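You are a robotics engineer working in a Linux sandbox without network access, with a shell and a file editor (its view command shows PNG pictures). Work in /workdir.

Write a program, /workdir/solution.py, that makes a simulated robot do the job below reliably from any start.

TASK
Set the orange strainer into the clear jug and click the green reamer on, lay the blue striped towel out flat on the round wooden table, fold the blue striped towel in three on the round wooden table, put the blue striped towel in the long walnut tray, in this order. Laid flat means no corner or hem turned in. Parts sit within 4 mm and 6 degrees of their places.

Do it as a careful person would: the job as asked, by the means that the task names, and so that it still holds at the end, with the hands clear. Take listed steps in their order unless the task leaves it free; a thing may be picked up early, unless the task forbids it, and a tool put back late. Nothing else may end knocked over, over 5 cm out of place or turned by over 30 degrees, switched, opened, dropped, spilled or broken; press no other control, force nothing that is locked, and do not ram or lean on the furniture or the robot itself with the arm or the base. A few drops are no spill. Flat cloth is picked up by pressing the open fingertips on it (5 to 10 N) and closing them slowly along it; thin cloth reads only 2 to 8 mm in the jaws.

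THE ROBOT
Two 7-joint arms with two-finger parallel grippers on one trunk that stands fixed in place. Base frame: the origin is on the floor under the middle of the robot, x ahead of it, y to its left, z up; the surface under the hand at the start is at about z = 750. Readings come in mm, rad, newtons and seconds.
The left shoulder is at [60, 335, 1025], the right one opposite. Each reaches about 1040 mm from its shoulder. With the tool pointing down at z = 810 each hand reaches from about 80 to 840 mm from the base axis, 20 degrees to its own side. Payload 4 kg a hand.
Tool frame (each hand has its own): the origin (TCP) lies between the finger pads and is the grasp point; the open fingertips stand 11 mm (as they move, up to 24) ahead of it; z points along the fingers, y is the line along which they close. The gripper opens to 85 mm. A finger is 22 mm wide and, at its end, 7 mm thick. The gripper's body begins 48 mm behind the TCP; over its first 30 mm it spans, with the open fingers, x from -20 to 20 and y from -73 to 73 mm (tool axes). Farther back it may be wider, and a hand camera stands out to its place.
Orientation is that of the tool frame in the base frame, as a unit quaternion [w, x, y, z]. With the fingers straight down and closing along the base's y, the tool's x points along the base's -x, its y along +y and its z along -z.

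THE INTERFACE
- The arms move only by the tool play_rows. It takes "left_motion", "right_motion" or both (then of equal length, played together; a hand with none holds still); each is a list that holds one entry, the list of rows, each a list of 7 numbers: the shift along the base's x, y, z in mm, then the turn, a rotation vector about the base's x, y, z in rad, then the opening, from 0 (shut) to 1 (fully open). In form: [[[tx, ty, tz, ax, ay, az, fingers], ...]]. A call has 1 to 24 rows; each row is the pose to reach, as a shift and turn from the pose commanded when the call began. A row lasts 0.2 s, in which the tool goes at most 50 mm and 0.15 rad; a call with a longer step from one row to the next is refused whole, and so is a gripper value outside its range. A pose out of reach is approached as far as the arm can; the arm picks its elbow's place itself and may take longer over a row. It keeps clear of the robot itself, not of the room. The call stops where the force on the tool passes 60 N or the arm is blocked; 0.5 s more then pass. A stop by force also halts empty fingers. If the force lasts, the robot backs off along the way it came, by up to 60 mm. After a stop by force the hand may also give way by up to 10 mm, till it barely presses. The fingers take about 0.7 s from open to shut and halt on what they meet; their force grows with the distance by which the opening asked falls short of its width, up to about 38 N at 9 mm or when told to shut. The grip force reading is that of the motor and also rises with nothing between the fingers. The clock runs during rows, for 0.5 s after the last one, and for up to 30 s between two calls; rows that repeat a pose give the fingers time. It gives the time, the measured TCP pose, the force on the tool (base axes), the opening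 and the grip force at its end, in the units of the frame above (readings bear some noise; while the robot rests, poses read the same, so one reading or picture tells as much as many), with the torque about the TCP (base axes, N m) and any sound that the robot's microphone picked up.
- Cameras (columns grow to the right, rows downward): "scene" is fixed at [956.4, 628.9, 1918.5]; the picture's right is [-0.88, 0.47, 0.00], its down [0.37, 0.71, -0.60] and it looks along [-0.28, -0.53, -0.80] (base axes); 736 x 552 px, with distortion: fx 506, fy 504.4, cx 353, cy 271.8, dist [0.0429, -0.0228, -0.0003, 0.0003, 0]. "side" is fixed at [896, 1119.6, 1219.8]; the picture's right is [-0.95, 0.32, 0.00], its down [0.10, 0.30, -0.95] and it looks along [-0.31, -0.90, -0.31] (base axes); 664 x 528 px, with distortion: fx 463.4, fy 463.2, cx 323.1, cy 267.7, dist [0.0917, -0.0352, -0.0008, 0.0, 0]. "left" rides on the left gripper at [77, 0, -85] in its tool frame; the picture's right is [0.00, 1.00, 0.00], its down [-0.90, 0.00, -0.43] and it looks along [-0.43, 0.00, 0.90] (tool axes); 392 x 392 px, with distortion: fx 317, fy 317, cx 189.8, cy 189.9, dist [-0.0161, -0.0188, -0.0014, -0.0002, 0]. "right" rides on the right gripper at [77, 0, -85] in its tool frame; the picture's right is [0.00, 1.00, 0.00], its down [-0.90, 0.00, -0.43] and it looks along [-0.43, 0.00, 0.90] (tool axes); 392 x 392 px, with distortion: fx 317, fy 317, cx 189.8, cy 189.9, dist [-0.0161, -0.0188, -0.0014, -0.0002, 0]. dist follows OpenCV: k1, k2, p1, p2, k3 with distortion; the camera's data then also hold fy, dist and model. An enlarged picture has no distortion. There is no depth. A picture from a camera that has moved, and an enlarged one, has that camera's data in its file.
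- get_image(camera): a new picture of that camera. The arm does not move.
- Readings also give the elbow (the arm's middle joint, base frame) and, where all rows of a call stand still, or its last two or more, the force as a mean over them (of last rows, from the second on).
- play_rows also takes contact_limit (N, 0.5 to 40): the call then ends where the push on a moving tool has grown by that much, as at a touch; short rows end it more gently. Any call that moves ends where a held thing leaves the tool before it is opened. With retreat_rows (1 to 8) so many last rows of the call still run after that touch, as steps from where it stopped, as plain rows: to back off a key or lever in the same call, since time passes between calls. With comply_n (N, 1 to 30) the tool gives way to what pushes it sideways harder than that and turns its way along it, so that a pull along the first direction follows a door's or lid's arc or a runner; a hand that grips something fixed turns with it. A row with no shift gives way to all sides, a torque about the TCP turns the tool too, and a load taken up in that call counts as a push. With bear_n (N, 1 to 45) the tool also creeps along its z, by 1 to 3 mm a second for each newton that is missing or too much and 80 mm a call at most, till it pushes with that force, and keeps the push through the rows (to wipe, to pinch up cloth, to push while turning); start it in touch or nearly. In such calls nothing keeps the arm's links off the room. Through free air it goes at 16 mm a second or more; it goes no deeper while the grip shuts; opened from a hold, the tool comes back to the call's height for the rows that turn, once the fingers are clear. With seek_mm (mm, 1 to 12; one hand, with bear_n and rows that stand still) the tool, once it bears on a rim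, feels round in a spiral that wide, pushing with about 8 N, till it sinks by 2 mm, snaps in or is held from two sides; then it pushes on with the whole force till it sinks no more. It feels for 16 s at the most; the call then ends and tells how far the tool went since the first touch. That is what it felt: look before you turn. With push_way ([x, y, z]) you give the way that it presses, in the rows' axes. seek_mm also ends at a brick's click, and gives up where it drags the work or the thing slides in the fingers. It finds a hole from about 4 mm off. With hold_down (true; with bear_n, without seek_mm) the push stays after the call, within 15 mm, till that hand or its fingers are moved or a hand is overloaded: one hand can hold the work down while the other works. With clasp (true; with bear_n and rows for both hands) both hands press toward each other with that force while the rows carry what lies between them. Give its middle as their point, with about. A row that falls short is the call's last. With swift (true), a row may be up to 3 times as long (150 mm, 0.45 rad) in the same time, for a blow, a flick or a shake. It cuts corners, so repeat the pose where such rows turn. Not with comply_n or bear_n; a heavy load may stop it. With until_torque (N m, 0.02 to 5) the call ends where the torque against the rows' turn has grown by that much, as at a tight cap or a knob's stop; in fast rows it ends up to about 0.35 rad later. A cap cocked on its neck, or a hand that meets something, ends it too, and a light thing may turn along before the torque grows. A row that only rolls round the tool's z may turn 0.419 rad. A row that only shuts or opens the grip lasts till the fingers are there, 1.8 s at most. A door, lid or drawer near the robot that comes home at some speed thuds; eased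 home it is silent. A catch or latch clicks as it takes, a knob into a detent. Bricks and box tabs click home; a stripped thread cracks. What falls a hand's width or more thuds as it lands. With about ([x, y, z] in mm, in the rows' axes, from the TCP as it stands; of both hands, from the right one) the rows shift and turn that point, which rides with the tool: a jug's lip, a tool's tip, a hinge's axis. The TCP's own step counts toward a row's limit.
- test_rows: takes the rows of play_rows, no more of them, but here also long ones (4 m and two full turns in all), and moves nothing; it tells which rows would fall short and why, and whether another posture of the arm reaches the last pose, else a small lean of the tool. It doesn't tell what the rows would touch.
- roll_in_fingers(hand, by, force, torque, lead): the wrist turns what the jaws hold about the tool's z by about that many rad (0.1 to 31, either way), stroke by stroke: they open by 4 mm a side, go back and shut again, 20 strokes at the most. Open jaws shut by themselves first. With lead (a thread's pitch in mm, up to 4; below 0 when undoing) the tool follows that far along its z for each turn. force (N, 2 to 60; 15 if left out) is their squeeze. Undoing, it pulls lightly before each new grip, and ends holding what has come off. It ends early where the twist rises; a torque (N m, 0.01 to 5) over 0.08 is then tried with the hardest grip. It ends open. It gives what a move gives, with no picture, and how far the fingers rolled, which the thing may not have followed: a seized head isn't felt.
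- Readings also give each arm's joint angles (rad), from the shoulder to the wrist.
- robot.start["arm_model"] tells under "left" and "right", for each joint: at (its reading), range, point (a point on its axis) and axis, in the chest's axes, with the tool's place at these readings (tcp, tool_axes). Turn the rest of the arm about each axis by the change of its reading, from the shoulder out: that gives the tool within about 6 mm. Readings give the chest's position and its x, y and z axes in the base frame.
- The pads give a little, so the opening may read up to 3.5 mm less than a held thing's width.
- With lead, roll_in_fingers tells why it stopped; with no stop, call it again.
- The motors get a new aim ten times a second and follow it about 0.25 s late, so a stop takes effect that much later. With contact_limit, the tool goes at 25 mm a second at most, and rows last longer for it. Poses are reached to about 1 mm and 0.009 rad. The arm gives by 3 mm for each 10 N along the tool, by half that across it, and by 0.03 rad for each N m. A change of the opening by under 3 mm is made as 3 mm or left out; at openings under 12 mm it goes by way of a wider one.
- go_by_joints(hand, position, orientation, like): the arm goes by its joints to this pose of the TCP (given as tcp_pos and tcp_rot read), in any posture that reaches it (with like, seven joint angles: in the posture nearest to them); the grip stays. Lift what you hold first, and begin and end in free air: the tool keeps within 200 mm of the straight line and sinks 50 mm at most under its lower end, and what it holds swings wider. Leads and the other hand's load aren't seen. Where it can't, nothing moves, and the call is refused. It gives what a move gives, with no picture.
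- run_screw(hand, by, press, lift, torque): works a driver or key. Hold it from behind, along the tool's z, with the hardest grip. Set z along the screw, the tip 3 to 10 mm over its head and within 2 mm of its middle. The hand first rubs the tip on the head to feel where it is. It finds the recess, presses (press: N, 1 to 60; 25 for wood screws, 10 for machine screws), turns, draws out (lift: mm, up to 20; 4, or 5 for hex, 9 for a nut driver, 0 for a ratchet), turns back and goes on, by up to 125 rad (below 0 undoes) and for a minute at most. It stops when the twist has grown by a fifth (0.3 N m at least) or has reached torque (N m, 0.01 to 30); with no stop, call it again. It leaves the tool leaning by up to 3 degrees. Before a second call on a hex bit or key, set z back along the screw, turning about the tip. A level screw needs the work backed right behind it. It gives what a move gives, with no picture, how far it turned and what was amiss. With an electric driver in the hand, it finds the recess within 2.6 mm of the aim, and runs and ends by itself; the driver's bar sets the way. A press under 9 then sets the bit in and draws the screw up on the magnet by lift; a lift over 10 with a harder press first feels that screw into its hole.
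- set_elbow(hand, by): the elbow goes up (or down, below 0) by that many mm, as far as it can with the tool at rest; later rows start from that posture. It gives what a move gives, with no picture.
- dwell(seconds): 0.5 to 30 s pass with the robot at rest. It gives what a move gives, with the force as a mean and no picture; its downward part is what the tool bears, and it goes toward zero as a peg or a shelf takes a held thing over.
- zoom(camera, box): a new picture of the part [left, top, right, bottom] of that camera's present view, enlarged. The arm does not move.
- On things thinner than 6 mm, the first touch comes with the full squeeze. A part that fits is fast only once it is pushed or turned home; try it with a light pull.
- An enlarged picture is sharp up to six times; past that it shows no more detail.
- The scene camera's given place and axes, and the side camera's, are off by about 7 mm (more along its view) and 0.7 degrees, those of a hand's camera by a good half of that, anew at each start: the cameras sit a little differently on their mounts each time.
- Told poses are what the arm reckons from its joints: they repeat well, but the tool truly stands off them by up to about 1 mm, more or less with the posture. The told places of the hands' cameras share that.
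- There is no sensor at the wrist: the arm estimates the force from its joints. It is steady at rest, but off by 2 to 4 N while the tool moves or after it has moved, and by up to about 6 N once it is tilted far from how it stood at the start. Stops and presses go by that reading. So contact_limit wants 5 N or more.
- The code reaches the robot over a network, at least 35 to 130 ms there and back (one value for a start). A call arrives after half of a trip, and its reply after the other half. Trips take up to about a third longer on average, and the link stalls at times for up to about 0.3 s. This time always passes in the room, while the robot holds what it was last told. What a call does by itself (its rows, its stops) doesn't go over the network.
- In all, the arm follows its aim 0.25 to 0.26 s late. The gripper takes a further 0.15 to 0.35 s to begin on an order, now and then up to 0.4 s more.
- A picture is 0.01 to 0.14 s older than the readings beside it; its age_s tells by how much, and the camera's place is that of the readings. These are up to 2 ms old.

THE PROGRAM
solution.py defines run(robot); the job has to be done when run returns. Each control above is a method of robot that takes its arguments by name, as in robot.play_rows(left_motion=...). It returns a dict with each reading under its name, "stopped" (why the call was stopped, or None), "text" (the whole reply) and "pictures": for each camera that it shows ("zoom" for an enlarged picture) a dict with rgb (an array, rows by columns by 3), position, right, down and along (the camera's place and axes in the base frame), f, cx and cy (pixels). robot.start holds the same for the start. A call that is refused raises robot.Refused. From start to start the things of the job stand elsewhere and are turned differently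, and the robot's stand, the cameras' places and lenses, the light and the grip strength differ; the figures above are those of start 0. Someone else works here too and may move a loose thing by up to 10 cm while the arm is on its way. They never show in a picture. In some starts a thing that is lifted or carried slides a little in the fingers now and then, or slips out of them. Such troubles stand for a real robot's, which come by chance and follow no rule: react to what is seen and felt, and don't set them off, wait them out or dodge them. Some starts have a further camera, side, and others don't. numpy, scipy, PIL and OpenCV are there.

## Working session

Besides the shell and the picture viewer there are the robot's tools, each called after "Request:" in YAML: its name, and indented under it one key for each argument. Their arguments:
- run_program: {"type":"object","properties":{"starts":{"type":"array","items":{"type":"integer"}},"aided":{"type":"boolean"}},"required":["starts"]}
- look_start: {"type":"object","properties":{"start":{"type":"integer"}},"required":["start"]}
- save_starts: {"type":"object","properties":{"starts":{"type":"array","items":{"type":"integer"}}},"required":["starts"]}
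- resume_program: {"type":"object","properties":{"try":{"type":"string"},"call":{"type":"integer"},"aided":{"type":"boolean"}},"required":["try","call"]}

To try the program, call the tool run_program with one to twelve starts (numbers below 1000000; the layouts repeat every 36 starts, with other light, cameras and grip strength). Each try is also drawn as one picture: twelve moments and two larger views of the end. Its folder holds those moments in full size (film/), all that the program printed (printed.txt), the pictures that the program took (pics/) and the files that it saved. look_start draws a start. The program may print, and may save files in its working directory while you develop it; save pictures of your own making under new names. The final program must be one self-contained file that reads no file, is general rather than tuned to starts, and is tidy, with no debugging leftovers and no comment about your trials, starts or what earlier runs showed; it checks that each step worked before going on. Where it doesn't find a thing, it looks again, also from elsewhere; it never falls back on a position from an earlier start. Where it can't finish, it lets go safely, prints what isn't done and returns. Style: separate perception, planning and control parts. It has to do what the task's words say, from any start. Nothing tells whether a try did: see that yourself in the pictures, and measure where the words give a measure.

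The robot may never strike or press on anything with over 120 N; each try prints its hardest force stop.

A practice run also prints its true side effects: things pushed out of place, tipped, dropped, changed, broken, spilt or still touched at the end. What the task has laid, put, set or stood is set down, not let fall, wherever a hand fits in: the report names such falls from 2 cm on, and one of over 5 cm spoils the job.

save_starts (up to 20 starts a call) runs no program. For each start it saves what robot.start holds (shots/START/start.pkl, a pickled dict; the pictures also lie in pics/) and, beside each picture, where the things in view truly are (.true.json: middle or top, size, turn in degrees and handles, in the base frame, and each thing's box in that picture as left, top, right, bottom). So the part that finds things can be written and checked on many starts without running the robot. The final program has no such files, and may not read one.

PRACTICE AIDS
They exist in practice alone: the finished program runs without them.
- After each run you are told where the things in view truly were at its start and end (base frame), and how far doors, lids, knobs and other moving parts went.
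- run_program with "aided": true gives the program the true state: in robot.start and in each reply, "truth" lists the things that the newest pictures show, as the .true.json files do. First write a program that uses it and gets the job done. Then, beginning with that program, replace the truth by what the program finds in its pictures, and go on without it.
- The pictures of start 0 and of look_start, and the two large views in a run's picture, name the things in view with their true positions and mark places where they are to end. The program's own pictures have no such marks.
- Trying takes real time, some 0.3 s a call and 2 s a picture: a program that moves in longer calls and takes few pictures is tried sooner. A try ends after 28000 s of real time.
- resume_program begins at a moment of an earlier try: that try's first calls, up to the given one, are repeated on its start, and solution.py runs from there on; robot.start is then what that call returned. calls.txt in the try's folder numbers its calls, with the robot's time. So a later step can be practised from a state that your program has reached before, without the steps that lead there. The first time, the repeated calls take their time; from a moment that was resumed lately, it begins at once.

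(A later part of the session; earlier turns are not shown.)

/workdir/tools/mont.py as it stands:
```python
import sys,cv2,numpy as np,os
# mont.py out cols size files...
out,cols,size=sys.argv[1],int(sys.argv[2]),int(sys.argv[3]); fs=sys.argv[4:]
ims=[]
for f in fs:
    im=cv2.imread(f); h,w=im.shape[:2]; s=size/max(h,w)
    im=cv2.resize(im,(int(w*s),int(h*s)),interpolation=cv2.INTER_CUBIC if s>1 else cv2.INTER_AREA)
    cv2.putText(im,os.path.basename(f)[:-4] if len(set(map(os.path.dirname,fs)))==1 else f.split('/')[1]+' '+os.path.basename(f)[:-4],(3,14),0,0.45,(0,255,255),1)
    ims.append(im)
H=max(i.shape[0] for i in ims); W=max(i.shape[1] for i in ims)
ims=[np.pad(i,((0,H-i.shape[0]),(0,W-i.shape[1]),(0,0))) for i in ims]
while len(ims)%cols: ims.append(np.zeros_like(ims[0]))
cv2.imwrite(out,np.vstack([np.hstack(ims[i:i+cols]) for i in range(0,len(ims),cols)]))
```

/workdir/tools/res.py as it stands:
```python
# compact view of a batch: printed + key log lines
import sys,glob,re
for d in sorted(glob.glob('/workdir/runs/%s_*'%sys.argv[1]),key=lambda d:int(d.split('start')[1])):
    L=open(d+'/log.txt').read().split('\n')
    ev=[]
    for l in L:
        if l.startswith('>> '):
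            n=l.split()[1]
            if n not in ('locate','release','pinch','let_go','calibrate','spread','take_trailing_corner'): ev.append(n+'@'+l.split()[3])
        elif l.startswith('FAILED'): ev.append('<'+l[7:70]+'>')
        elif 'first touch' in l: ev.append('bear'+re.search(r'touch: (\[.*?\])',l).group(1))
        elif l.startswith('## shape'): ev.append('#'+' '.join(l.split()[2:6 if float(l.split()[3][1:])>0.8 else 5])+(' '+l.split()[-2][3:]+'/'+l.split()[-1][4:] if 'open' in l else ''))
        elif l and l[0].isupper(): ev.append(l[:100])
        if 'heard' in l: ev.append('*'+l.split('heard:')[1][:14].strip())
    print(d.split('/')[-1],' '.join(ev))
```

Request:
run_program:
  starts: [0,1,12,13,2,24,3,7]
  aided: true

```text
start 0: the program ran to its end; ended at 404 s after 150 calls; force stops 0; side effects: none; picture: runs/041_start0/film.png
truly, at the start (base frame, mm): press jug middle [566.0, -41.0, 784.0], turned -90.0 degrees; press strainer middle [651.0, -41.0, 767.0], turned -90.0 degrees; reamer middle [606.0, 44.0, 776.0], turned -90.0 degrees; blue striped towel middle [536.0, -268.0, 770.0], its own corners [[426.0, -225.0, 756.0], [435.0, -333.0, 753.0], [564.0, -295.0, 780.0], [633.0, -205.0, 751.0]], 24% lying open; round wooden table top [783.0, -281.0, 750.0], turned -90.0 degrees; long walnut tray inside top [671.0, -556.0, 755.0], turned -90.0 degrees; press tray middle [606.0, -1.0, 756.0], turned -90.0 degrees
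truly, at the end (base frame, mm): press jug middle [566.0, -41.0, 784.0], turned -90.0 degrees; press strainer middle [651.0, -41.0, 767.0], turned -90.0 degrees; reamer middle [606.0, 44.0, 776.0], turned -90.0 degrees; blue striped towel middle [640.0, -270.0, 752.0], its own corners [[802.0, -414.0, 751.0], [815.0, -144.0, 751.0], [421.0, -130.0, 751.0], [430.0, -419.0, 751.0]], 90% lying open; round wooden table top [783.0, -281.0, 750.0], turned -90.0 degrees; long walnut tray inside top [671.0, -556.0, 755.0], turned -90.0 degrees; long walnut tray middle [671.0, -556.0, 762.0], turned -90.0 degrees; press tray middle [606.0, -1.0, 756.0], turned -90.0 degrees

start 1: the program ran to its end; ended at 399 s after 149 calls; force stops 0; side effects: none; picture: runs/041_start1/film.png
truly, at the start (base frame, mm): press jug middle [516.0, 59.0, 784.0], turned -90.0 degrees; press strainer middle [601.0, 59.0, 767.0], turned -90.0 degrees; reamer middle [556.0, 144.0, 776.0], turned -90.0 degrees; blue striped towel middle [486.0, -168.0, 770.0], its own corners [[376.0, -125.0, 756.0], [385.0, -233.0, 753.0], [514.0, -195.0, 780.0], [583.0, -105.0, 751.0]], 24% lying open; round wooden table top [733.0, -181.0, 750.0], turned -90.0 degrees; long walnut tray inside top [621.0, -456.0, 755.0], turned -90.0 degrees; press tray middle [556.0, 99.0, 756.0], turned -90.0 degrees; long walnut tray middle [621.0, -456.0, 762.0], turned -90.0 degrees
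truly, at the end (base frame, mm): press jug middle [516.0, 59.0, 784.0], turned -90.0 degrees; press strainer middle [601.0, 59.0, 767.0], turned -90.0 degrees; reamer middle [556.0, 144.0, 776.0], turned -90.0 degrees; blue striped towel middle [515.0, -167.0, 751.0], its own corners [[731.0, -308.0, 751.0], [727.0, -28.0, 752.0], [297.0, -25.0, 751.0], [294.0, -312.0, 753.0]], 97% lying open; round wooden table top [733.0, -181.0, 750.0], turned -90.0 degrees; long walnut tray inside top [621.0, -456.0, 755.0], turned -90.0 degrees

start 12: the program ran to its end; ended at 412 s after 149 calls; force stops 0; side effects: none; picture: runs/041_start12/film.png
truly, at the start (base frame, mm): press jug middle [616.0, -141.0, 784.0], turned -90.0 degrees; press strainer middle [701.0, -141.0, 767.0], turned -90.0 degrees; reamer middle [656.0, -56.0, 776.0], turned -90.0 degrees; blue striped towel middle [586.0, -368.0, 770.0], its own corners [[476.0, -325.0, 756.0], [485.0, -433.0, 753.0], [614.0, -395.0, 780.0], [683.0, -305.0, 751.0]], 24% lying open; round wooden table top [833.0, -381.0, 750.0], turned -90.0 degrees; long walnut tray inside top [721.0, -656.0, 755.0], turned -90.0 degrees; press tray middle [656.0, -101.0, 756.0], turned -90.0 degrees
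truly, at the end (base frame, mm): press jug middle [616.0, -141.0, 784.0], turned -90.0 degrees; press strainer middle [701.0, -141.0, 767.0], turned -90.0 degrees; reamer middle [656.0, -56.0, 776.0], turned -90.0 degrees; blue striped towel middle [614.0, -365.0, 751.0], its own corners [[804.0, -505.0, 751.0], [806.0, -218.0, 751.0], [398.0, -222.0, 751.0], [396.0, -503.0, 751.0]], 96% lying open; round wooden table top [833.0, -381.0, 750.0], turned -90.0 degrees; long walnut tray inside top [721.0, -656.0, 755.0], turned -90.0 degrees; checked napkin middle [348.0, 536.0, 619.0], its own corners [[449.0, 600.0, 601.0], [445.0, 515.0, 601.0], [367.0, 398.0, 601.0], [273.0, 579.0, 605.0]], 29% lying open

start 13: the program ran to its end; ended at 421 s after 145 calls; force stops 0; side effects: none; picture: runs/041_start13/film.png
truly, at the start (base frame, mm): press jug middle [666.0, 9.0, 784.0], turned -90.0 degrees; press strainer middle [751.0, 9.0, 767.0], turned -90.0 degrees; reamer middle [706.0, 94.0, 776.0], turned -90.0 degrees; blue striped towel middle [636.0, -218.0, 770.0], its own corners [[526.0, -175.0, 756.0], [535.0, -283.0, 753.0], [664.0, -245.0, 780.0], [733.0, -155.0, 751.0]], 24% lying open; round wooden table top [883.0, -231.0, 750.0], turned -90.0 degrees; long walnut tray inside top [771.0, -506.0, 755.0], turned -90.0 degrees
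truly, at the end (base frame, mm): press jug middle [666.0, 9.0, 784.0], turned -90.0 degrees; press strainer middle [751.0, 9.0, 767.0], turned -90.0 degrees; reamer middle [706.0, 94.0, 776.0], turned -90.0 degrees; blue striped towel middle [634.0, -219.0, 753.0], its own corners [[442.0, -82.0, 751.0], [441.0, -355.0, 751.0], [852.0, -369.0, 757.0], [832.0, -103.0, 751.0]], 90% lying open; round wooden table top [883.0, -231.0, 750.0], turned -90.0 degrees; long walnut tray inside top [771.0, -506.0, 755.0], turned -90.0 degrees

start 2: the program ran to its end; ended at 449 s after 166 calls; force stops 0; side effects: none; picture: runs/041_start2/film.png
truly, at the start (base frame, mm): press jug middle [616.0, -41.0, 784.0], turned -90.0 degrees; press strainer middle [701.0, -41.0, 767.0], turned -90.0 degrees; reamer middle [656.0, 44.0, 776.0], turned -90.0 degrees; blue striped towel middle [586.0, -268.0, 770.0], its own corners [[476.0, -225.0, 756.0], [485.0, -333.0, 753.0], [614.0, -295.0, 780.0], [683.0, -205.0, 751.0]], 24% lying open; round wooden table top [833.0, -281.0, 750.0], turned -90.0 degrees; long walnut tray inside top [721.0, -556.0, 755.0], turned -90.0 degrees; press tray middle [656.0, -1.0, 756.0], turned -90.0 degrees
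truly, at the end (base frame, mm): press jug middle [616.0, -41.0, 784.0], turned -90.0 degrees; press strainer middle [701.0, -41.0, 767.0], turned -90.0 degrees; reamer middle [656.0, 44.0, 776.0], turned -90.0 degrees; blue striped towel middle [489.0, -278.0, 755.0], its own corners [[638.0, -387.0, 752.0], [439.0, -537.0, 761.0], [623.0, -172.0, 751.0], [435.0, -47.0, 765.0]], 52% lying open; round wooden table top [833.0, -281.0, 750.0], turned -90.0 degrees; long walnut tray inside top [721.0, -556.0, 755.0], turned -90.0 degrees

start 24: the program ran to its end; ended at 403 s after 151 calls; force stops 0; side effects: none; picture: runs/041_start24/film.png
truly, at the start (base frame, mm): press jug middle [666.0, 59.0, 784.0], turned -90.0 degrees; press strainer middle [751.0, 59.0, 767.0], turned -90.0 degrees; reamer middle [706.0, 144.0, 776.0], turned -90.0 degrees; blue striped towel middle [636.0, -168.0, 770.0], its own corners [[526.0, -125.0, 756.0], [535.0, -233.0, 753.0], [664.0, -195.0, 780.0], [733.0, -105.0, 751.0]], 24% lying open; round wooden table top [883.0, -181.0, 750.0], turned -90.0 degrees; long walnut tray inside top [771.0, -456.0, 755.0], turned -90.0 degrees; press tray middle [706.0, 99.0, 756.0], turned -90.0 degrees
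truly, at the end (base frame, mm): press jug middle [666.0, 59.0, 784.0], turned -90.0 degrees; press strainer middle [751.0, 59.0, 767.0], turned -90.0 degrees; reamer middle [706.0, 144.0, 776.0], turned -90.0 degrees; blue striped towel middle [666.0, -181.0, 752.0], its own corners [[885.0, -330.0, 756.0], [889.0, -46.0, 754.0], [450.0, -34.0, 751.0], [471.0, -307.0, 759.0]], 97% lying open; round wooden table top [883.0, -181.0, 750.0], turned -90.0 degrees; long walnut tray inside top [770.0, -461.0, 755.0], turned -91.0 degrees

start 3: the program ran to its end; ended at 412 s after 154 calls; force stops 0; side effects: none; picture: runs/041_start3/film.png
truly, at the start (base frame, mm): press jug middle [616.0, -91.0, 784.0], turned -90.0 degrees; press strainer middle [701.0, -91.0, 767.0], turned -90.0 degrees; reamer middle [656.0, -6.0, 776.0], turned -90.0 degrees; blue striped towel middle [586.0, -318.0, 770.0], its own corners [[476.0, -275.0, 756.0], [485.0, -383.0, 753.0], [614.0, -345.0, 780.0], [683.0, -255.0, 751.0]], 24% lying open; round wooden table top [833.0, -331.0, 750.0], turned -90.0 degrees; long walnut tray inside top [721.0, -606.0, 755.0], turned -90.0 degrees; press tray middle [656.0, -51.0, 756.0], turned -90.0 degrees
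truly, at the end (base frame, mm): press jug middle [616.0, -91.0, 784.0], turned -90.0 degrees; press strainer middle [701.0, -91.0, 767.0], turned -90.0 degrees; reamer middle [656.0, -6.0, 776.0], turned -90.0 degrees; blue striped towel middle [632.0, -342.0, 752.0], its own corners [[425.0, -502.0, 751.0], [402.0, -215.0, 751.0], [838.0, -181.0, 751.0], [858.0, -453.0, 751.0]], 98% lying open; round wooden table top [833.0, -331.0, 750.0], turned -90.0 degrees; long walnut tray inside top [721.0, -606.0, 755.0], turned -90.0 degrees; checked napkin middle [348.0, 586.0, 619.0], its own corners [[449.0, 650.0, 601.0], [445.0, 565.0, 601.0], [367.0, 448.0, 601.0], [273.0, 629.0, 605.0]], 29% lying open

start 7: the program ran to its end; ended at 426 s after 161 calls; force stops 0; side effects: none; picture: runs/041_start7/film.png
truly, at the start (base frame, mm): press jug middle [566.0, 9.0, 784.0], turned -90.0 degrees; press strainer middle [651.0, 9.0, 767.0], turned -90.0 degrees; reamer middle [606.0, 94.0, 776.0], turned -90.0 degrees; blue striped towel middle [536.0, -218.0, 770.0], its own corners [[426.0, -175.0, 756.0], [435.0, -283.0, 753.0], [564.0, -245.0, 780.0], [633.0, -155.0, 751.0]], 24% lying open; round wooden table top [783.0, -231.0, 750.0], turned -90.0 degrees; long walnut tray inside top [671.0, -506.0, 755.0], turned -90.0 degrees; press tray middle [606.0, 49.0, 756.0], turned -90.0 degrees
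truly, at the end (base frame, mm): press jug middle [566.0, 9.0, 784.0], turned -90.0 degrees; press strainer middle [651.0, 9.0, 767.0], turned -90.0 degrees; reamer middle [606.0, 94.0, 776.0], turned -90.0 degrees; blue striped towel middle [438.0, -221.0, 755.0], its own corners [[561.0, -348.0, 751.0], [366.0, -446.0, 751.0], [607.0, -116.0, 751.0], [374.0, 23.0, 758.0]], 56% lying open; round wooden table top [783.0, -231.0, 750.0], turned -90.0 degrees; long walnut tray inside top [671.0, -506.0, 755.0], turned -90.0 degrees
```

```bash
cd /workdir; python3 tools/res.py 041 | sed 's/ #/\n   #/g' | cut -c1-150
```

```text
041_start0
   #1 A0.231 242x195 817/0.24 draw_out@5
   #2 A0.257 329x145 799/0.36 lay_doubled@25
   #3 A0.537 510x247 781/0.55
   #4 A0.536 508x248 781/0.55 lay_outward@45
   #5 A0.810 452x281 q417x269/46 783/0.82 lay_inward@63
   #6 A0.938 446x300 q420x294/22 779/0.95 pull_straight@74
   #7 A0.975 452x299 q443x294/16 762/0.99 lay_outward@90
   #8 A0.972 446x301 q442x296/14 767/0.98 pull_straight@100
   #9 A0.983 450x299 q444x296/13 766/0.98 lay_inward@116
   #10 A0.917 432x302 q406x294/10 772/0.92 pull_straight@127 <an arm fell short of its path> put_down_what_is_held@130
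   #11 A0.918 431x301 q403x298/9 766/0.93 lay_outward@145
041_start1
   #1 A0.230 236x196 817/0.24 draw_out@7
   #2 A0.332 333x188 788/0.45 lay_doubled@27
   #3 A0.543 502x239 778/0.56 draw_out@38
   #4 A0.326 331x182 795/0.46 <an arm fell short of its path> put_down_what_is_held@57
   #5 A0.458 475x176 785/0.49 draw_out@67
   #6 A0.188 173x221 810/0.34
   #7 A0.332 420x155 809/0.35 draw_out@89
   #8 A0.178 300x119 791/0.30 lay_doubled@111
   #9 A0.604 442x280 777/0.62 lay_outward@128
   #10 A0.954 452x295 q443x290/16 764/0.97 pull_straight@139
   #11 A0.964 452x296 q446x291/15 766/0.97
041_start2
   #1 A0.224 236x198 817/0.24 draw_out@5
   #2 A0.269 327x150 802/0.35 <a pinch missed the cloth> put_down_what_is_held@26
   #3 A0.330 451x142 802/0.35 draw_out@35
   #4 A0.335 319x192 796/0.43 lay_doubled@58
   #5 A0.531 506x229 780/0.55 draw_out@68
   #6 A0.275 341x144 797/0.38 lay_doubled@90
   #7 A0.518 497x221 782/0.54 lay_outward@106
   #8 A0.767 442x279 788/0.78 lay_outward@124
   #9 A0.783 442x275 781/0.79 draw_out@134
   #10 A0.299 279x186 792/0.41 lay_doubled@156
   #11 A0.499 509x216 779/0.52
041_start3
   #1 A0.224 234x195 817/0.24 draw_out@6
   #2 A0.182 262x126 805/0.27
   #3 A0.282 382x144 808/0.29 draw_out@29
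   #4 A0.359 334x184 791/0.46 lay_doubled@50
   #5 A0.559 495x268 773/0.60
   #6 A0.565 457x292 773/0.60 lay_outward@73
   #7 A0.918 442x306 q400x298/25 781/0.93 pull_straight@83
   #8 A0.969 448x306 q439x299/23 761/0.98
   #9 A0.965 449x306 q438x300/21 761/0.98 lay_inward@103
   #10 A0.953 446x306 q440x289/31 767/0.97 pull_straight@112 <an arm fell short of its path> put_down_what_is_held@115
   #11 A0.960 446x308 q440x289/18 765/0.99 lay_outward@130
   #12 A0.934 443x298 q417x289/21 769/0.96 pull_straight@140
   #13 A0.956 448x297 q443x289/24 761/0.98
   #14 A0.956 449x297 q440x288/24 761/0.98
041_start7
   #1 A0.209 237x196 817/0.24 draw_out@6
   #2 A0.311 298x189 786/0.44 lay_doubled@26
   #3 A0.534 514x239 775/0.55 lay_outward@43
   #4 A0.798 457x280 787/0.79 <what was held has slipped> put_down_what_is_held@59
   #5 A0.811 463x277 q438x253/45 784/0.80 draw_out@68
   #6 A0.269 268x214 789/0.48 lay_doubled@89
   #7 A0.528 518x218 777/0.54 lay_outward@105
   #8 A0.676 430x264 773/0.67 lay_outward@122
   #9 A0.848 422x301 q413x269/21 779/0.85 draw_out@132
   #10 A0.312 284x206 793/0.49 lay_doubled@151
   #11 A0.535 497x239 773/0.56
041_start12
   #1 A0.224 236x196 817/0.24 draw_out@7
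   #2 A0.318 344x171 796/0.40 lay_doubled@26
   #3 A0.543 509x252 776/0.57
   #4 A0.546 506x253 776/0.57 lay_outward@46
   #5 A0.956 449x295 q436x290/17 764/0.97 pull_straight@56
   #6 A0.971 461x297 q442x291/7 764/0.98
   #7 A0.974 459x297 q445x291/5 764/0.98 lay_inward@77
   #8 A0.901 432x301 q396x294/48 780/0.91 pull_straight@86 <an arm fell short of its path> put_down_what_is_held@90
   #9 A0.941 437x300 q424x294/12 759/0.95 lay_outward@105
   #10 A0.929 427x304 q413x296/11 766/0.94 pull_straight@115
   #11 A0.942 433x301 q423x296/10 760/0.96 lay_inward@132
   #12 A0.901 428x302 q397x296/47 779/0.91 pull_straight@141 <an arm fell short of its path> put_down_what_is_held@144
041_start13
   #1 A0.205 237x197 817/0.24 draw_out@5
   #2 A0.346 290x191 800/0.44 <a pinch missed the cloth> put_down_what_is_held@24
   #3 A0.454 494x182 795/0.45 draw_out@33
   #4 A0.213 309x126 797/0.30 lay_doubled@55
   #5 A0.534 510x218 781/0.56 lay_outward@71
   #6 A0.745 440x271 784/0.74 lay_inward@88
   #7 A0.902 435x303 q428x289/31 782/0.90 pull_straight@98 <an arm fell short of its path> put_down_what_is_held@101
   #8 A0.958 450x305 q419x297/18 767/0.95 lay_outward@118
   #9 A0.843 447x294 q425x287/36 779/0.83 lay_inward@136
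   #10 A0.909 418x305 q408x297/28 781/0.90
041_start24
   #1 A0.226 237x194 817/0.24 draw_out@5
   #2 A0.301 290x187 800/0.42 lay_doubled@24
   #3 A0.521 518x221 783/0.54 lay_outward@40
   #4 A0.697 459x256 784/0.71 lay_inward@58
   #5 A0.891 433x303 q423x276/34 780/0.89 pull_straight@67 <an arm fell short of its path> put_down_what_is_held@72
   #6 A0.971 446x304 q441x295/16 768/0.97 lay_outward@88
   #7 A0.987 450x311 q442x292/22 766/0.98
   #8 A0.987 451x311 q441x295/19 766/0.98 pull_straight@103
   #9 A0.989 452x311 q443x297/34 765/0.99
   #10 A0.997 453x312 q442x299/28 765/0.99 lay_inward@123
   #11 A0.975 449x302 q441x299/34 769/0.96
   #12 A0.974 450x302 q444x299/37 769/0.96
   #13 A0.979 451x303 q444x299/37 769/0.96 pull_straight@140 <an arm fell short of its path> put_down_what_is_held@143
   #14 A0.979 452x302 q447x297/36 770/0.97
```

```bash
cd /workdir && python3 tools/mont.py view/m.png 7 300 runs/041_start0/shape{04,05,06,07,08,09,10}.jpg runs/041_start12/shape{04,05,06,08,09,10,11}.jpg runs/041_start24/shape{03,04,05,06,07,09,14}.jpg runs/041_start3/shape{06,07,08,10,11,12,13}.jpg
```

```text
(no output)
```

View /workdir/view/m.png

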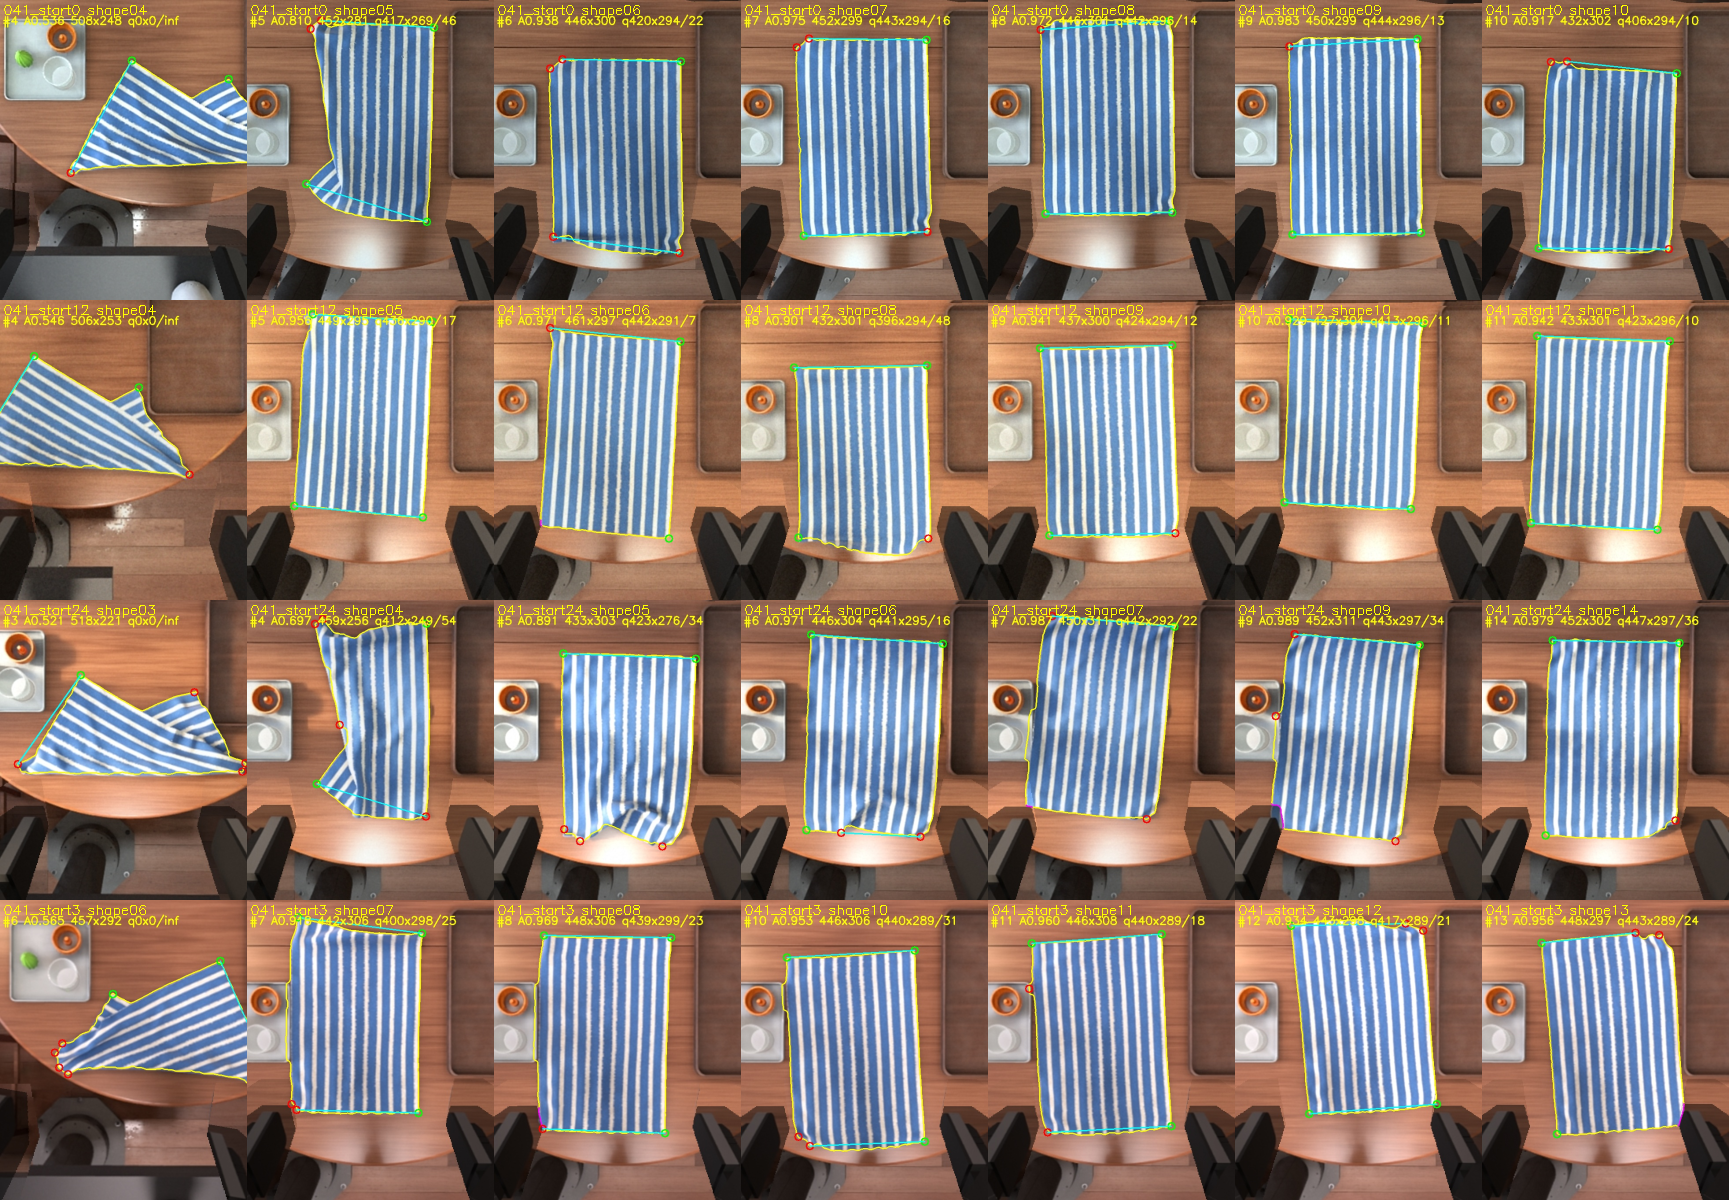

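```bash
cd /workdir && grep -A8 'pull_straight call 127' runs/041_start0/log.txt | cut -c1-330; grep -A8 'pull_straight call 86' runs/041_start12/log.txt | cut -c1-330; grep '## shape' runs/041_start0/log.txt | sed 's/.*shape \([0-9]*\) .* T\[/\1 [/' | tail -7;  grep '## shape' runs/041_start24/log.txt | sed 's/.*shape \([0-9]*\) .* T\[/\1 [/' | tail -9; ls runs/041_start0/pics | head -30; ls runs/041_start0/pics | wc -l
```

```text
>> pull_straight call 127 t335
    128  342.1 n21 | l [ 717.5 -156.1  819.4] F[ 0.3 -1.6  0.2] w20.0 g0 s-15 | r [ 712.9 -412.6  815.8] F[ 0.1 -0.4  0. ] w20.3 g0 s29
    129  344.9 n11 | l [ 718.4 -156.5  777.5] F[-2.2 -0.1  2.8] w20.0 g0 s-14 | r [ 713.3 -412.1  775.7] F[-1.2 -0.2  4.1] w20.3 g1 s29
    130  346.7 n6 | l [ 757.7 -157.7  777.5] F[-3.4  0.9  2.4] w20.0 g0 s23 | r [ 761.  -413.4  775.7] F[-3.7  0.4  3.6] w20.8 g1 s30 left hand out of reach, approached as far as the arm can: row 6 (row 6: joint 4 at its end (1 is at the shoulder); short by 8.0 mm and 0.0 rad)
      J [ 35.  86.  22.   2. -23.  70.   3.] [  2.  72.  34.  34. -31.  78. -66.] [ 407.9   95.  1053. ] [ 462.  -322.9 1148.1]
!! pull_straight: StepFailed('an arm fell short of its path')
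FAILED an arm fell short of its path
>> put_down_what_is_held call 130 t347
    131  348.6 n1 | l [ 757.6 -157.3  775.9] F[-0.6 -0.2  0.5] w62.1 g0 s5
>> pull_straight call 86 t230
     87  237.7 n23 | l [ 751.4 -228.3  814. ] F[0.9 1.7 0.3] w19.6 g0 s-6 | r [ 765.5 -489.6  816.8] F[2.  0.3 1.1] w19.9 g0 s13
     88  240.5 n11 | l [ 752.4 -229.6  777.9] F[-0.4  0.9  4.9] w19.6 g0 s-6 | r [ 765.5 -489.6  776.5] F[0.9 0.4 3. ] w19.9 g0 s13
     89  241.3 n1 | r [ 765.7 -489.6  776.4] F[0.5 0.5 4.4] w19.9 g0 s13
     90  243.4 n6 | l [ 791.6 -226.9  777.8] F[1.1 2.7 7.4] w19.9 g1 s18 | r [ 811.2 -489.3  776.4] F[ 0.7 -2.4  6.6] w19.9 g0 s-8 left hand out of reach, approached as far as the arm can: row 6 (row 6: joint 4 at its end (1 is at the shoulder); short by 10.0 mm and 0.0 rad)
      J [ 37.  89.  13.   2. -15.  52.   3.] [-12.  84.  27.   2. -27.  87.  -0.] [ 399.   81. 1033.] [ 469.  -420.  1064.9]
!! pull_straight: StepFailed('an arm fell short of its path')
FAILED an arm fell short of its path
>> put_down_what_is_held call 90 t243
5 [[826, -413, 751], [831, -140, 751], [473, -127, 751], [388, -397, 757]] top783 open0.82
6 [[751, -412, 751], [732, -140, 751], [360, -138, 751], [320, -408, 755]] top779 open0.95
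7 [[800, -411, 751], [782, -137, 751], [358, -134, 751], [364, -414, 755]] top762 open0.99
8 [[842, -404, 751], [825, -117, 751], [407, -122, 751], [408, -407, 756]] top767 open0.98
9 [[801, -407, 752], [789, -119, 751], [360, -122, 751], [362, -411, 751]] top766 open0.98
10 [[694, -425, 751], [748, -160, 753], [329, -124, 751], [326, -411, 753]] top772 open0.92
11 [[739, -427, 751], [779, -157, 751], [369, -129, 751], [364, -417, 751]] top766 open0.93
6 [[883, -339, 751], [900, -45, 753], [461, -36, 751], [457, -298, 759]] top768 open0.97
7 [[922, -308, 761], [942, -31, 754], [515, 25, 751], [496, -253, 759]] top766 open0.98
8 [[922, -308, 761], [942, -31, 754], [515, 25, 751], [496, -253, 759]] top766 open0.98
9 [[880, -305, 756], [901, -22, 755], [468, 29, 751], [449, -251, 760]] top765 open0.99
10 [[880, -305, 756], [901, -22, 755], [468, 29, 751], [449, -251, 760]] top765 open0.99
11 [[852, -330, 755], [849, -43, 755], [415, -37, 751], [446, -300, 755]] top769 open0.96
12 [[852, -330, 755], [849, -43, 755], [415, -37, 751], [446, -300, 755]] top769 open0.96
13 [[852, -330, 755], [849, -43, 755], [415, -37, 751], [446, -300, 755]] top769 open0.96
14 [[885, -330, 756], [889, -46, 754], [450, -34, 751], [471, -307, 759]] top770 open0.97
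000_left.json
000_left.png
000_right.json
000_right.png
000_scene.json
000_scene.png
000_side.json
000_side.png
004_right.json
004_right.png
007_right.json
007_right.png
024_left.json
024_left.png
027_left.json
027_left.png
048_right.json
048_right.png
050_right.json
050_right.png
052_right.json
052_right.png
055_right.json
055_right.png
074_right.json
074_right.png
076_right.json
076_right.png
098_right.json
098_right.png
52
```

```bash
cd /workdir && for d in runs/03[2-7]*; do echo $d $(ls $d/pics | grep png | tr '\n' ' ' | cut -c1-200); done | head -16
```

```text
runs/032_start24 090_right.png 092_right.png 094_right.png 111_right.png 113_right.png 129_right.png 131_right.png 145_right.png 147_right.png 162_right.png 164_right.png 166_right.png 168_right.png 171_right.png 173_
runs/033_start24 165_right.png 167_right.png 170_right.png 175_right.png 178_right.png 184_right.png 186_right.png
runs/034_start24 166_right.png 168_right.png 170_right.png 175_right.png 177_right.png
runs/035_start24 188_right.png 190_right.png 192_right.png 194_right.png 196_right.png
runs/036_start0 000_left.png 000_right.png 000_scene.png 000_side.png 004_right.png 006_right.png 009_right.png 012_right.png 016_right.png 020_right.png 022_right.png 032_right.png 044_right.png 047_right.png 049_ri
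runs/036_start1 000_left.png 000_right.png 000_scene.png 000_side.png 006_right.png 008_right.png 011_right.png 014_right.png 018_right.png 020_right.png 023_right.png 032_right.png 045_right.png 048_right.png 050_ri
runs/036_start12 000_left.png 000_right.png 000_scene.png 000_side.png 005_right.png 008_right.png 011_right.png 014_right.png 018_right.png 022_right.png 024_right.png 036_right.png 048_right.png 051_right.png 053_ri
runs/036_start13 000_left.png 000_right.png 000_scene.png 000_side.png 004_right.png 007_right.png 009_right.png 012_right.png 016_right.png 018_right.png 021_right.png 030_right.png 041_right.png 044_right.png 046_ri
runs/036_start24 000_left.png 000_right.png 000_scene.png 000_side.png 005_right.png 007_right.png 010_right.png 013_right.png 016_right.png 018_right.png 021_right.png 030_right.png 040_right.png 050_right.png 074_ri
runs/036_start29 000_left.png 000_right.png 000_scene.png 000_side.png 004_right.png 007_right.png 009_right.png 012_right.png 016_right.png 020_right.png 022_right.png 032_right.png 042_right.png 052_right.png 075_ri
runs/036_start4 000_left.png 000_right.png 000_scene.png 000_side.png 004_right.png 007_right.png 010_right.png 013_right.png 017_right.png 019_right.png 022_right.png 031_right.png 040_right.png 043_right.png 045_ri
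runs/036_start7 000_left.png 000_right.png 000_scene.png 000_side.png 005_right.png 008_right.png 010_right.png 013_right.png 017_right.png 021_right.png 023_right.png 033_right.png 041_right.png 051_right.png 075_ri
runs/037_start13 042_right.png 043_scene.png 044_scene.png 048_scene.png 049_scene.png 051_scene.png 052_scene.png 056_scene.png 057_scene.png 059_scene.png 060_scene.png 064_scene.png 065_scene.png 067_scene.png 068_
```

```bash
cd /workdir && ls runs/03[2-5]*/pics/*.png | tr '\n' ' '; python3 tools/mont.py view/m.png 4 420 runs/035_start24/pics/*.png runs/033_start24/pics/{170,175,184}_right.png
```

```text
runs/032_start24/pics/090_right.png runs/032_start24/pics/092_right.png runs/032_start24/pics/094_right.png runs/032_start24/pics/111_right.png runs/032_start24/pics/113_right.png runs/032_start24/pics/129_right.png runs/032_start24/pics/131_right.png runs/032_start24/pics/145_right.png runs/032_start24/pics/147_right.png runs/032_start24/pics/162_right.png runs/032_start24/pics/164_right.png runs/032_start24/pics/166_right.png runs/032_start24/pics/168_right.png runs/032_start24/pics/171_right.png runs/032_start24/pics/173_right.png runs/033_start24/pics/165_right.png runs/033_start24/pics/167_right.png runs/033_start24/pics/170_right.png runs/033_start24/pics/175_right.png runs/033_start24/pics/178_right.png runs/033_start24/pics/184_right.png runs/033_start24/pics/186_right.png runs/034_start24/pics/166_right.png runs/034_start24/pics/168_right.png runs/034_start24/pics/170_right.png runs/034_start24/pics/175_right.png runs/034_start24/pics/177_right.png runs/035_start24/pics/188_right.png runs/035_start24/pics/190_right.png runs/035_start24/pics/192_right.png runs/035_start24/pics/194_right.png runs/035_start24/pics/196_right.png 
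```

View /workdir/view/m.png

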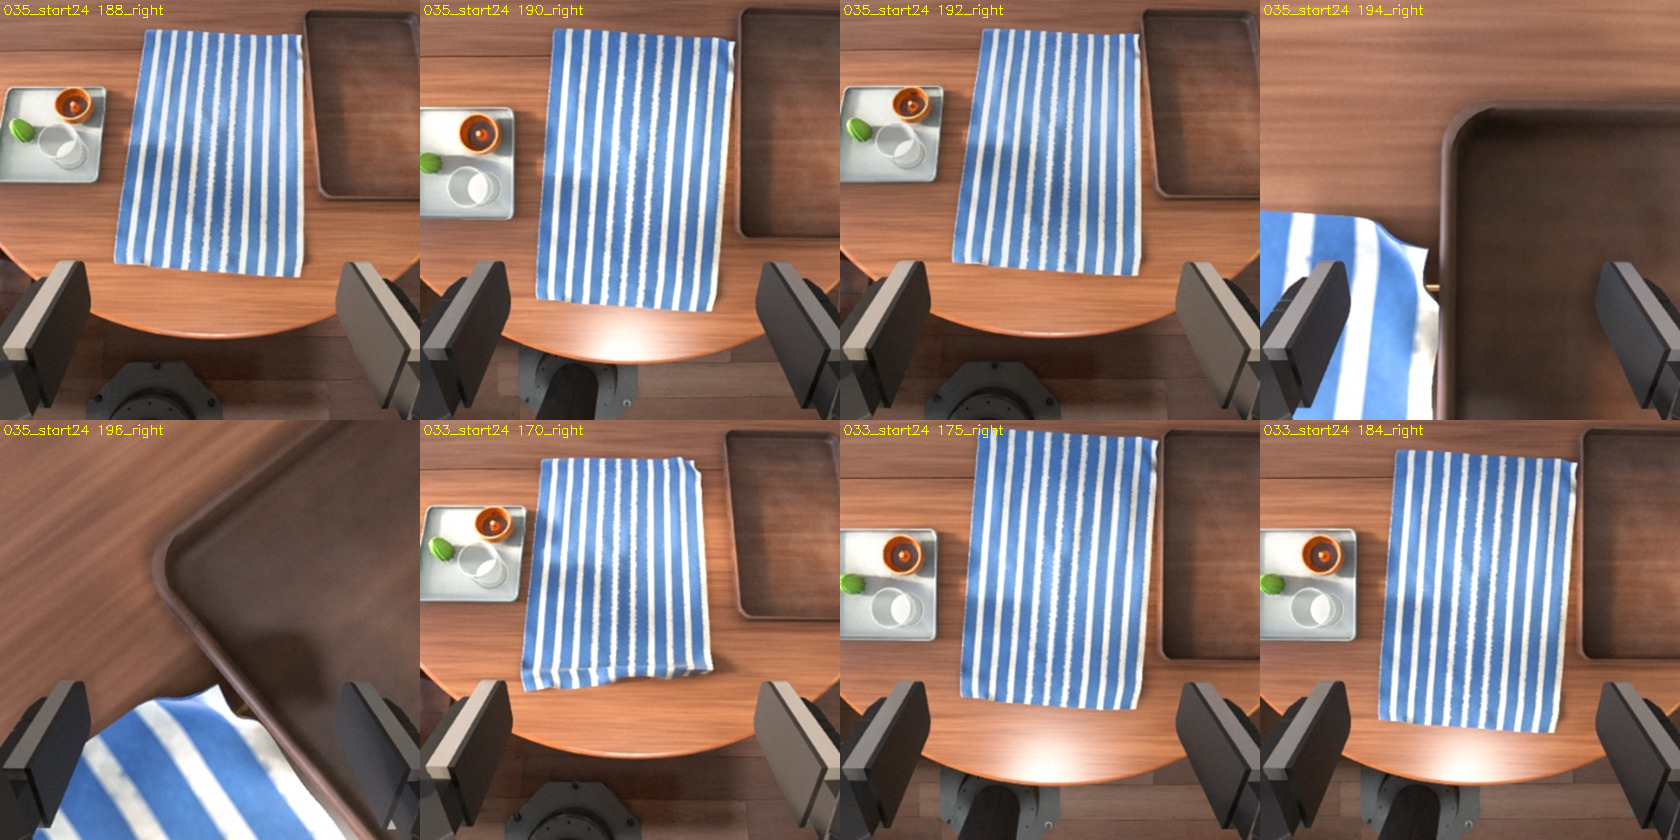

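```bash
cd /workdir && python3 tools/mont.py view/m.png 7 300 runs/041_start0/shape01.jpg runs/041_start{2,13}/shape03.jpg runs/041_start1/shape{05,07}.jpg runs/041_start3/shape03.jpg runs/023_start7/shape03.jpg runs/041_start{0,1,2,7,12,13,24}/shape02.jpg runs/041_start1/shape03.jpg runs/041_start2/shape{05,07,08}.jpg runs/041_start7/shape{03,04}.jpg runs/041_start13/shape05.jpg
```

```text
(no output)
```

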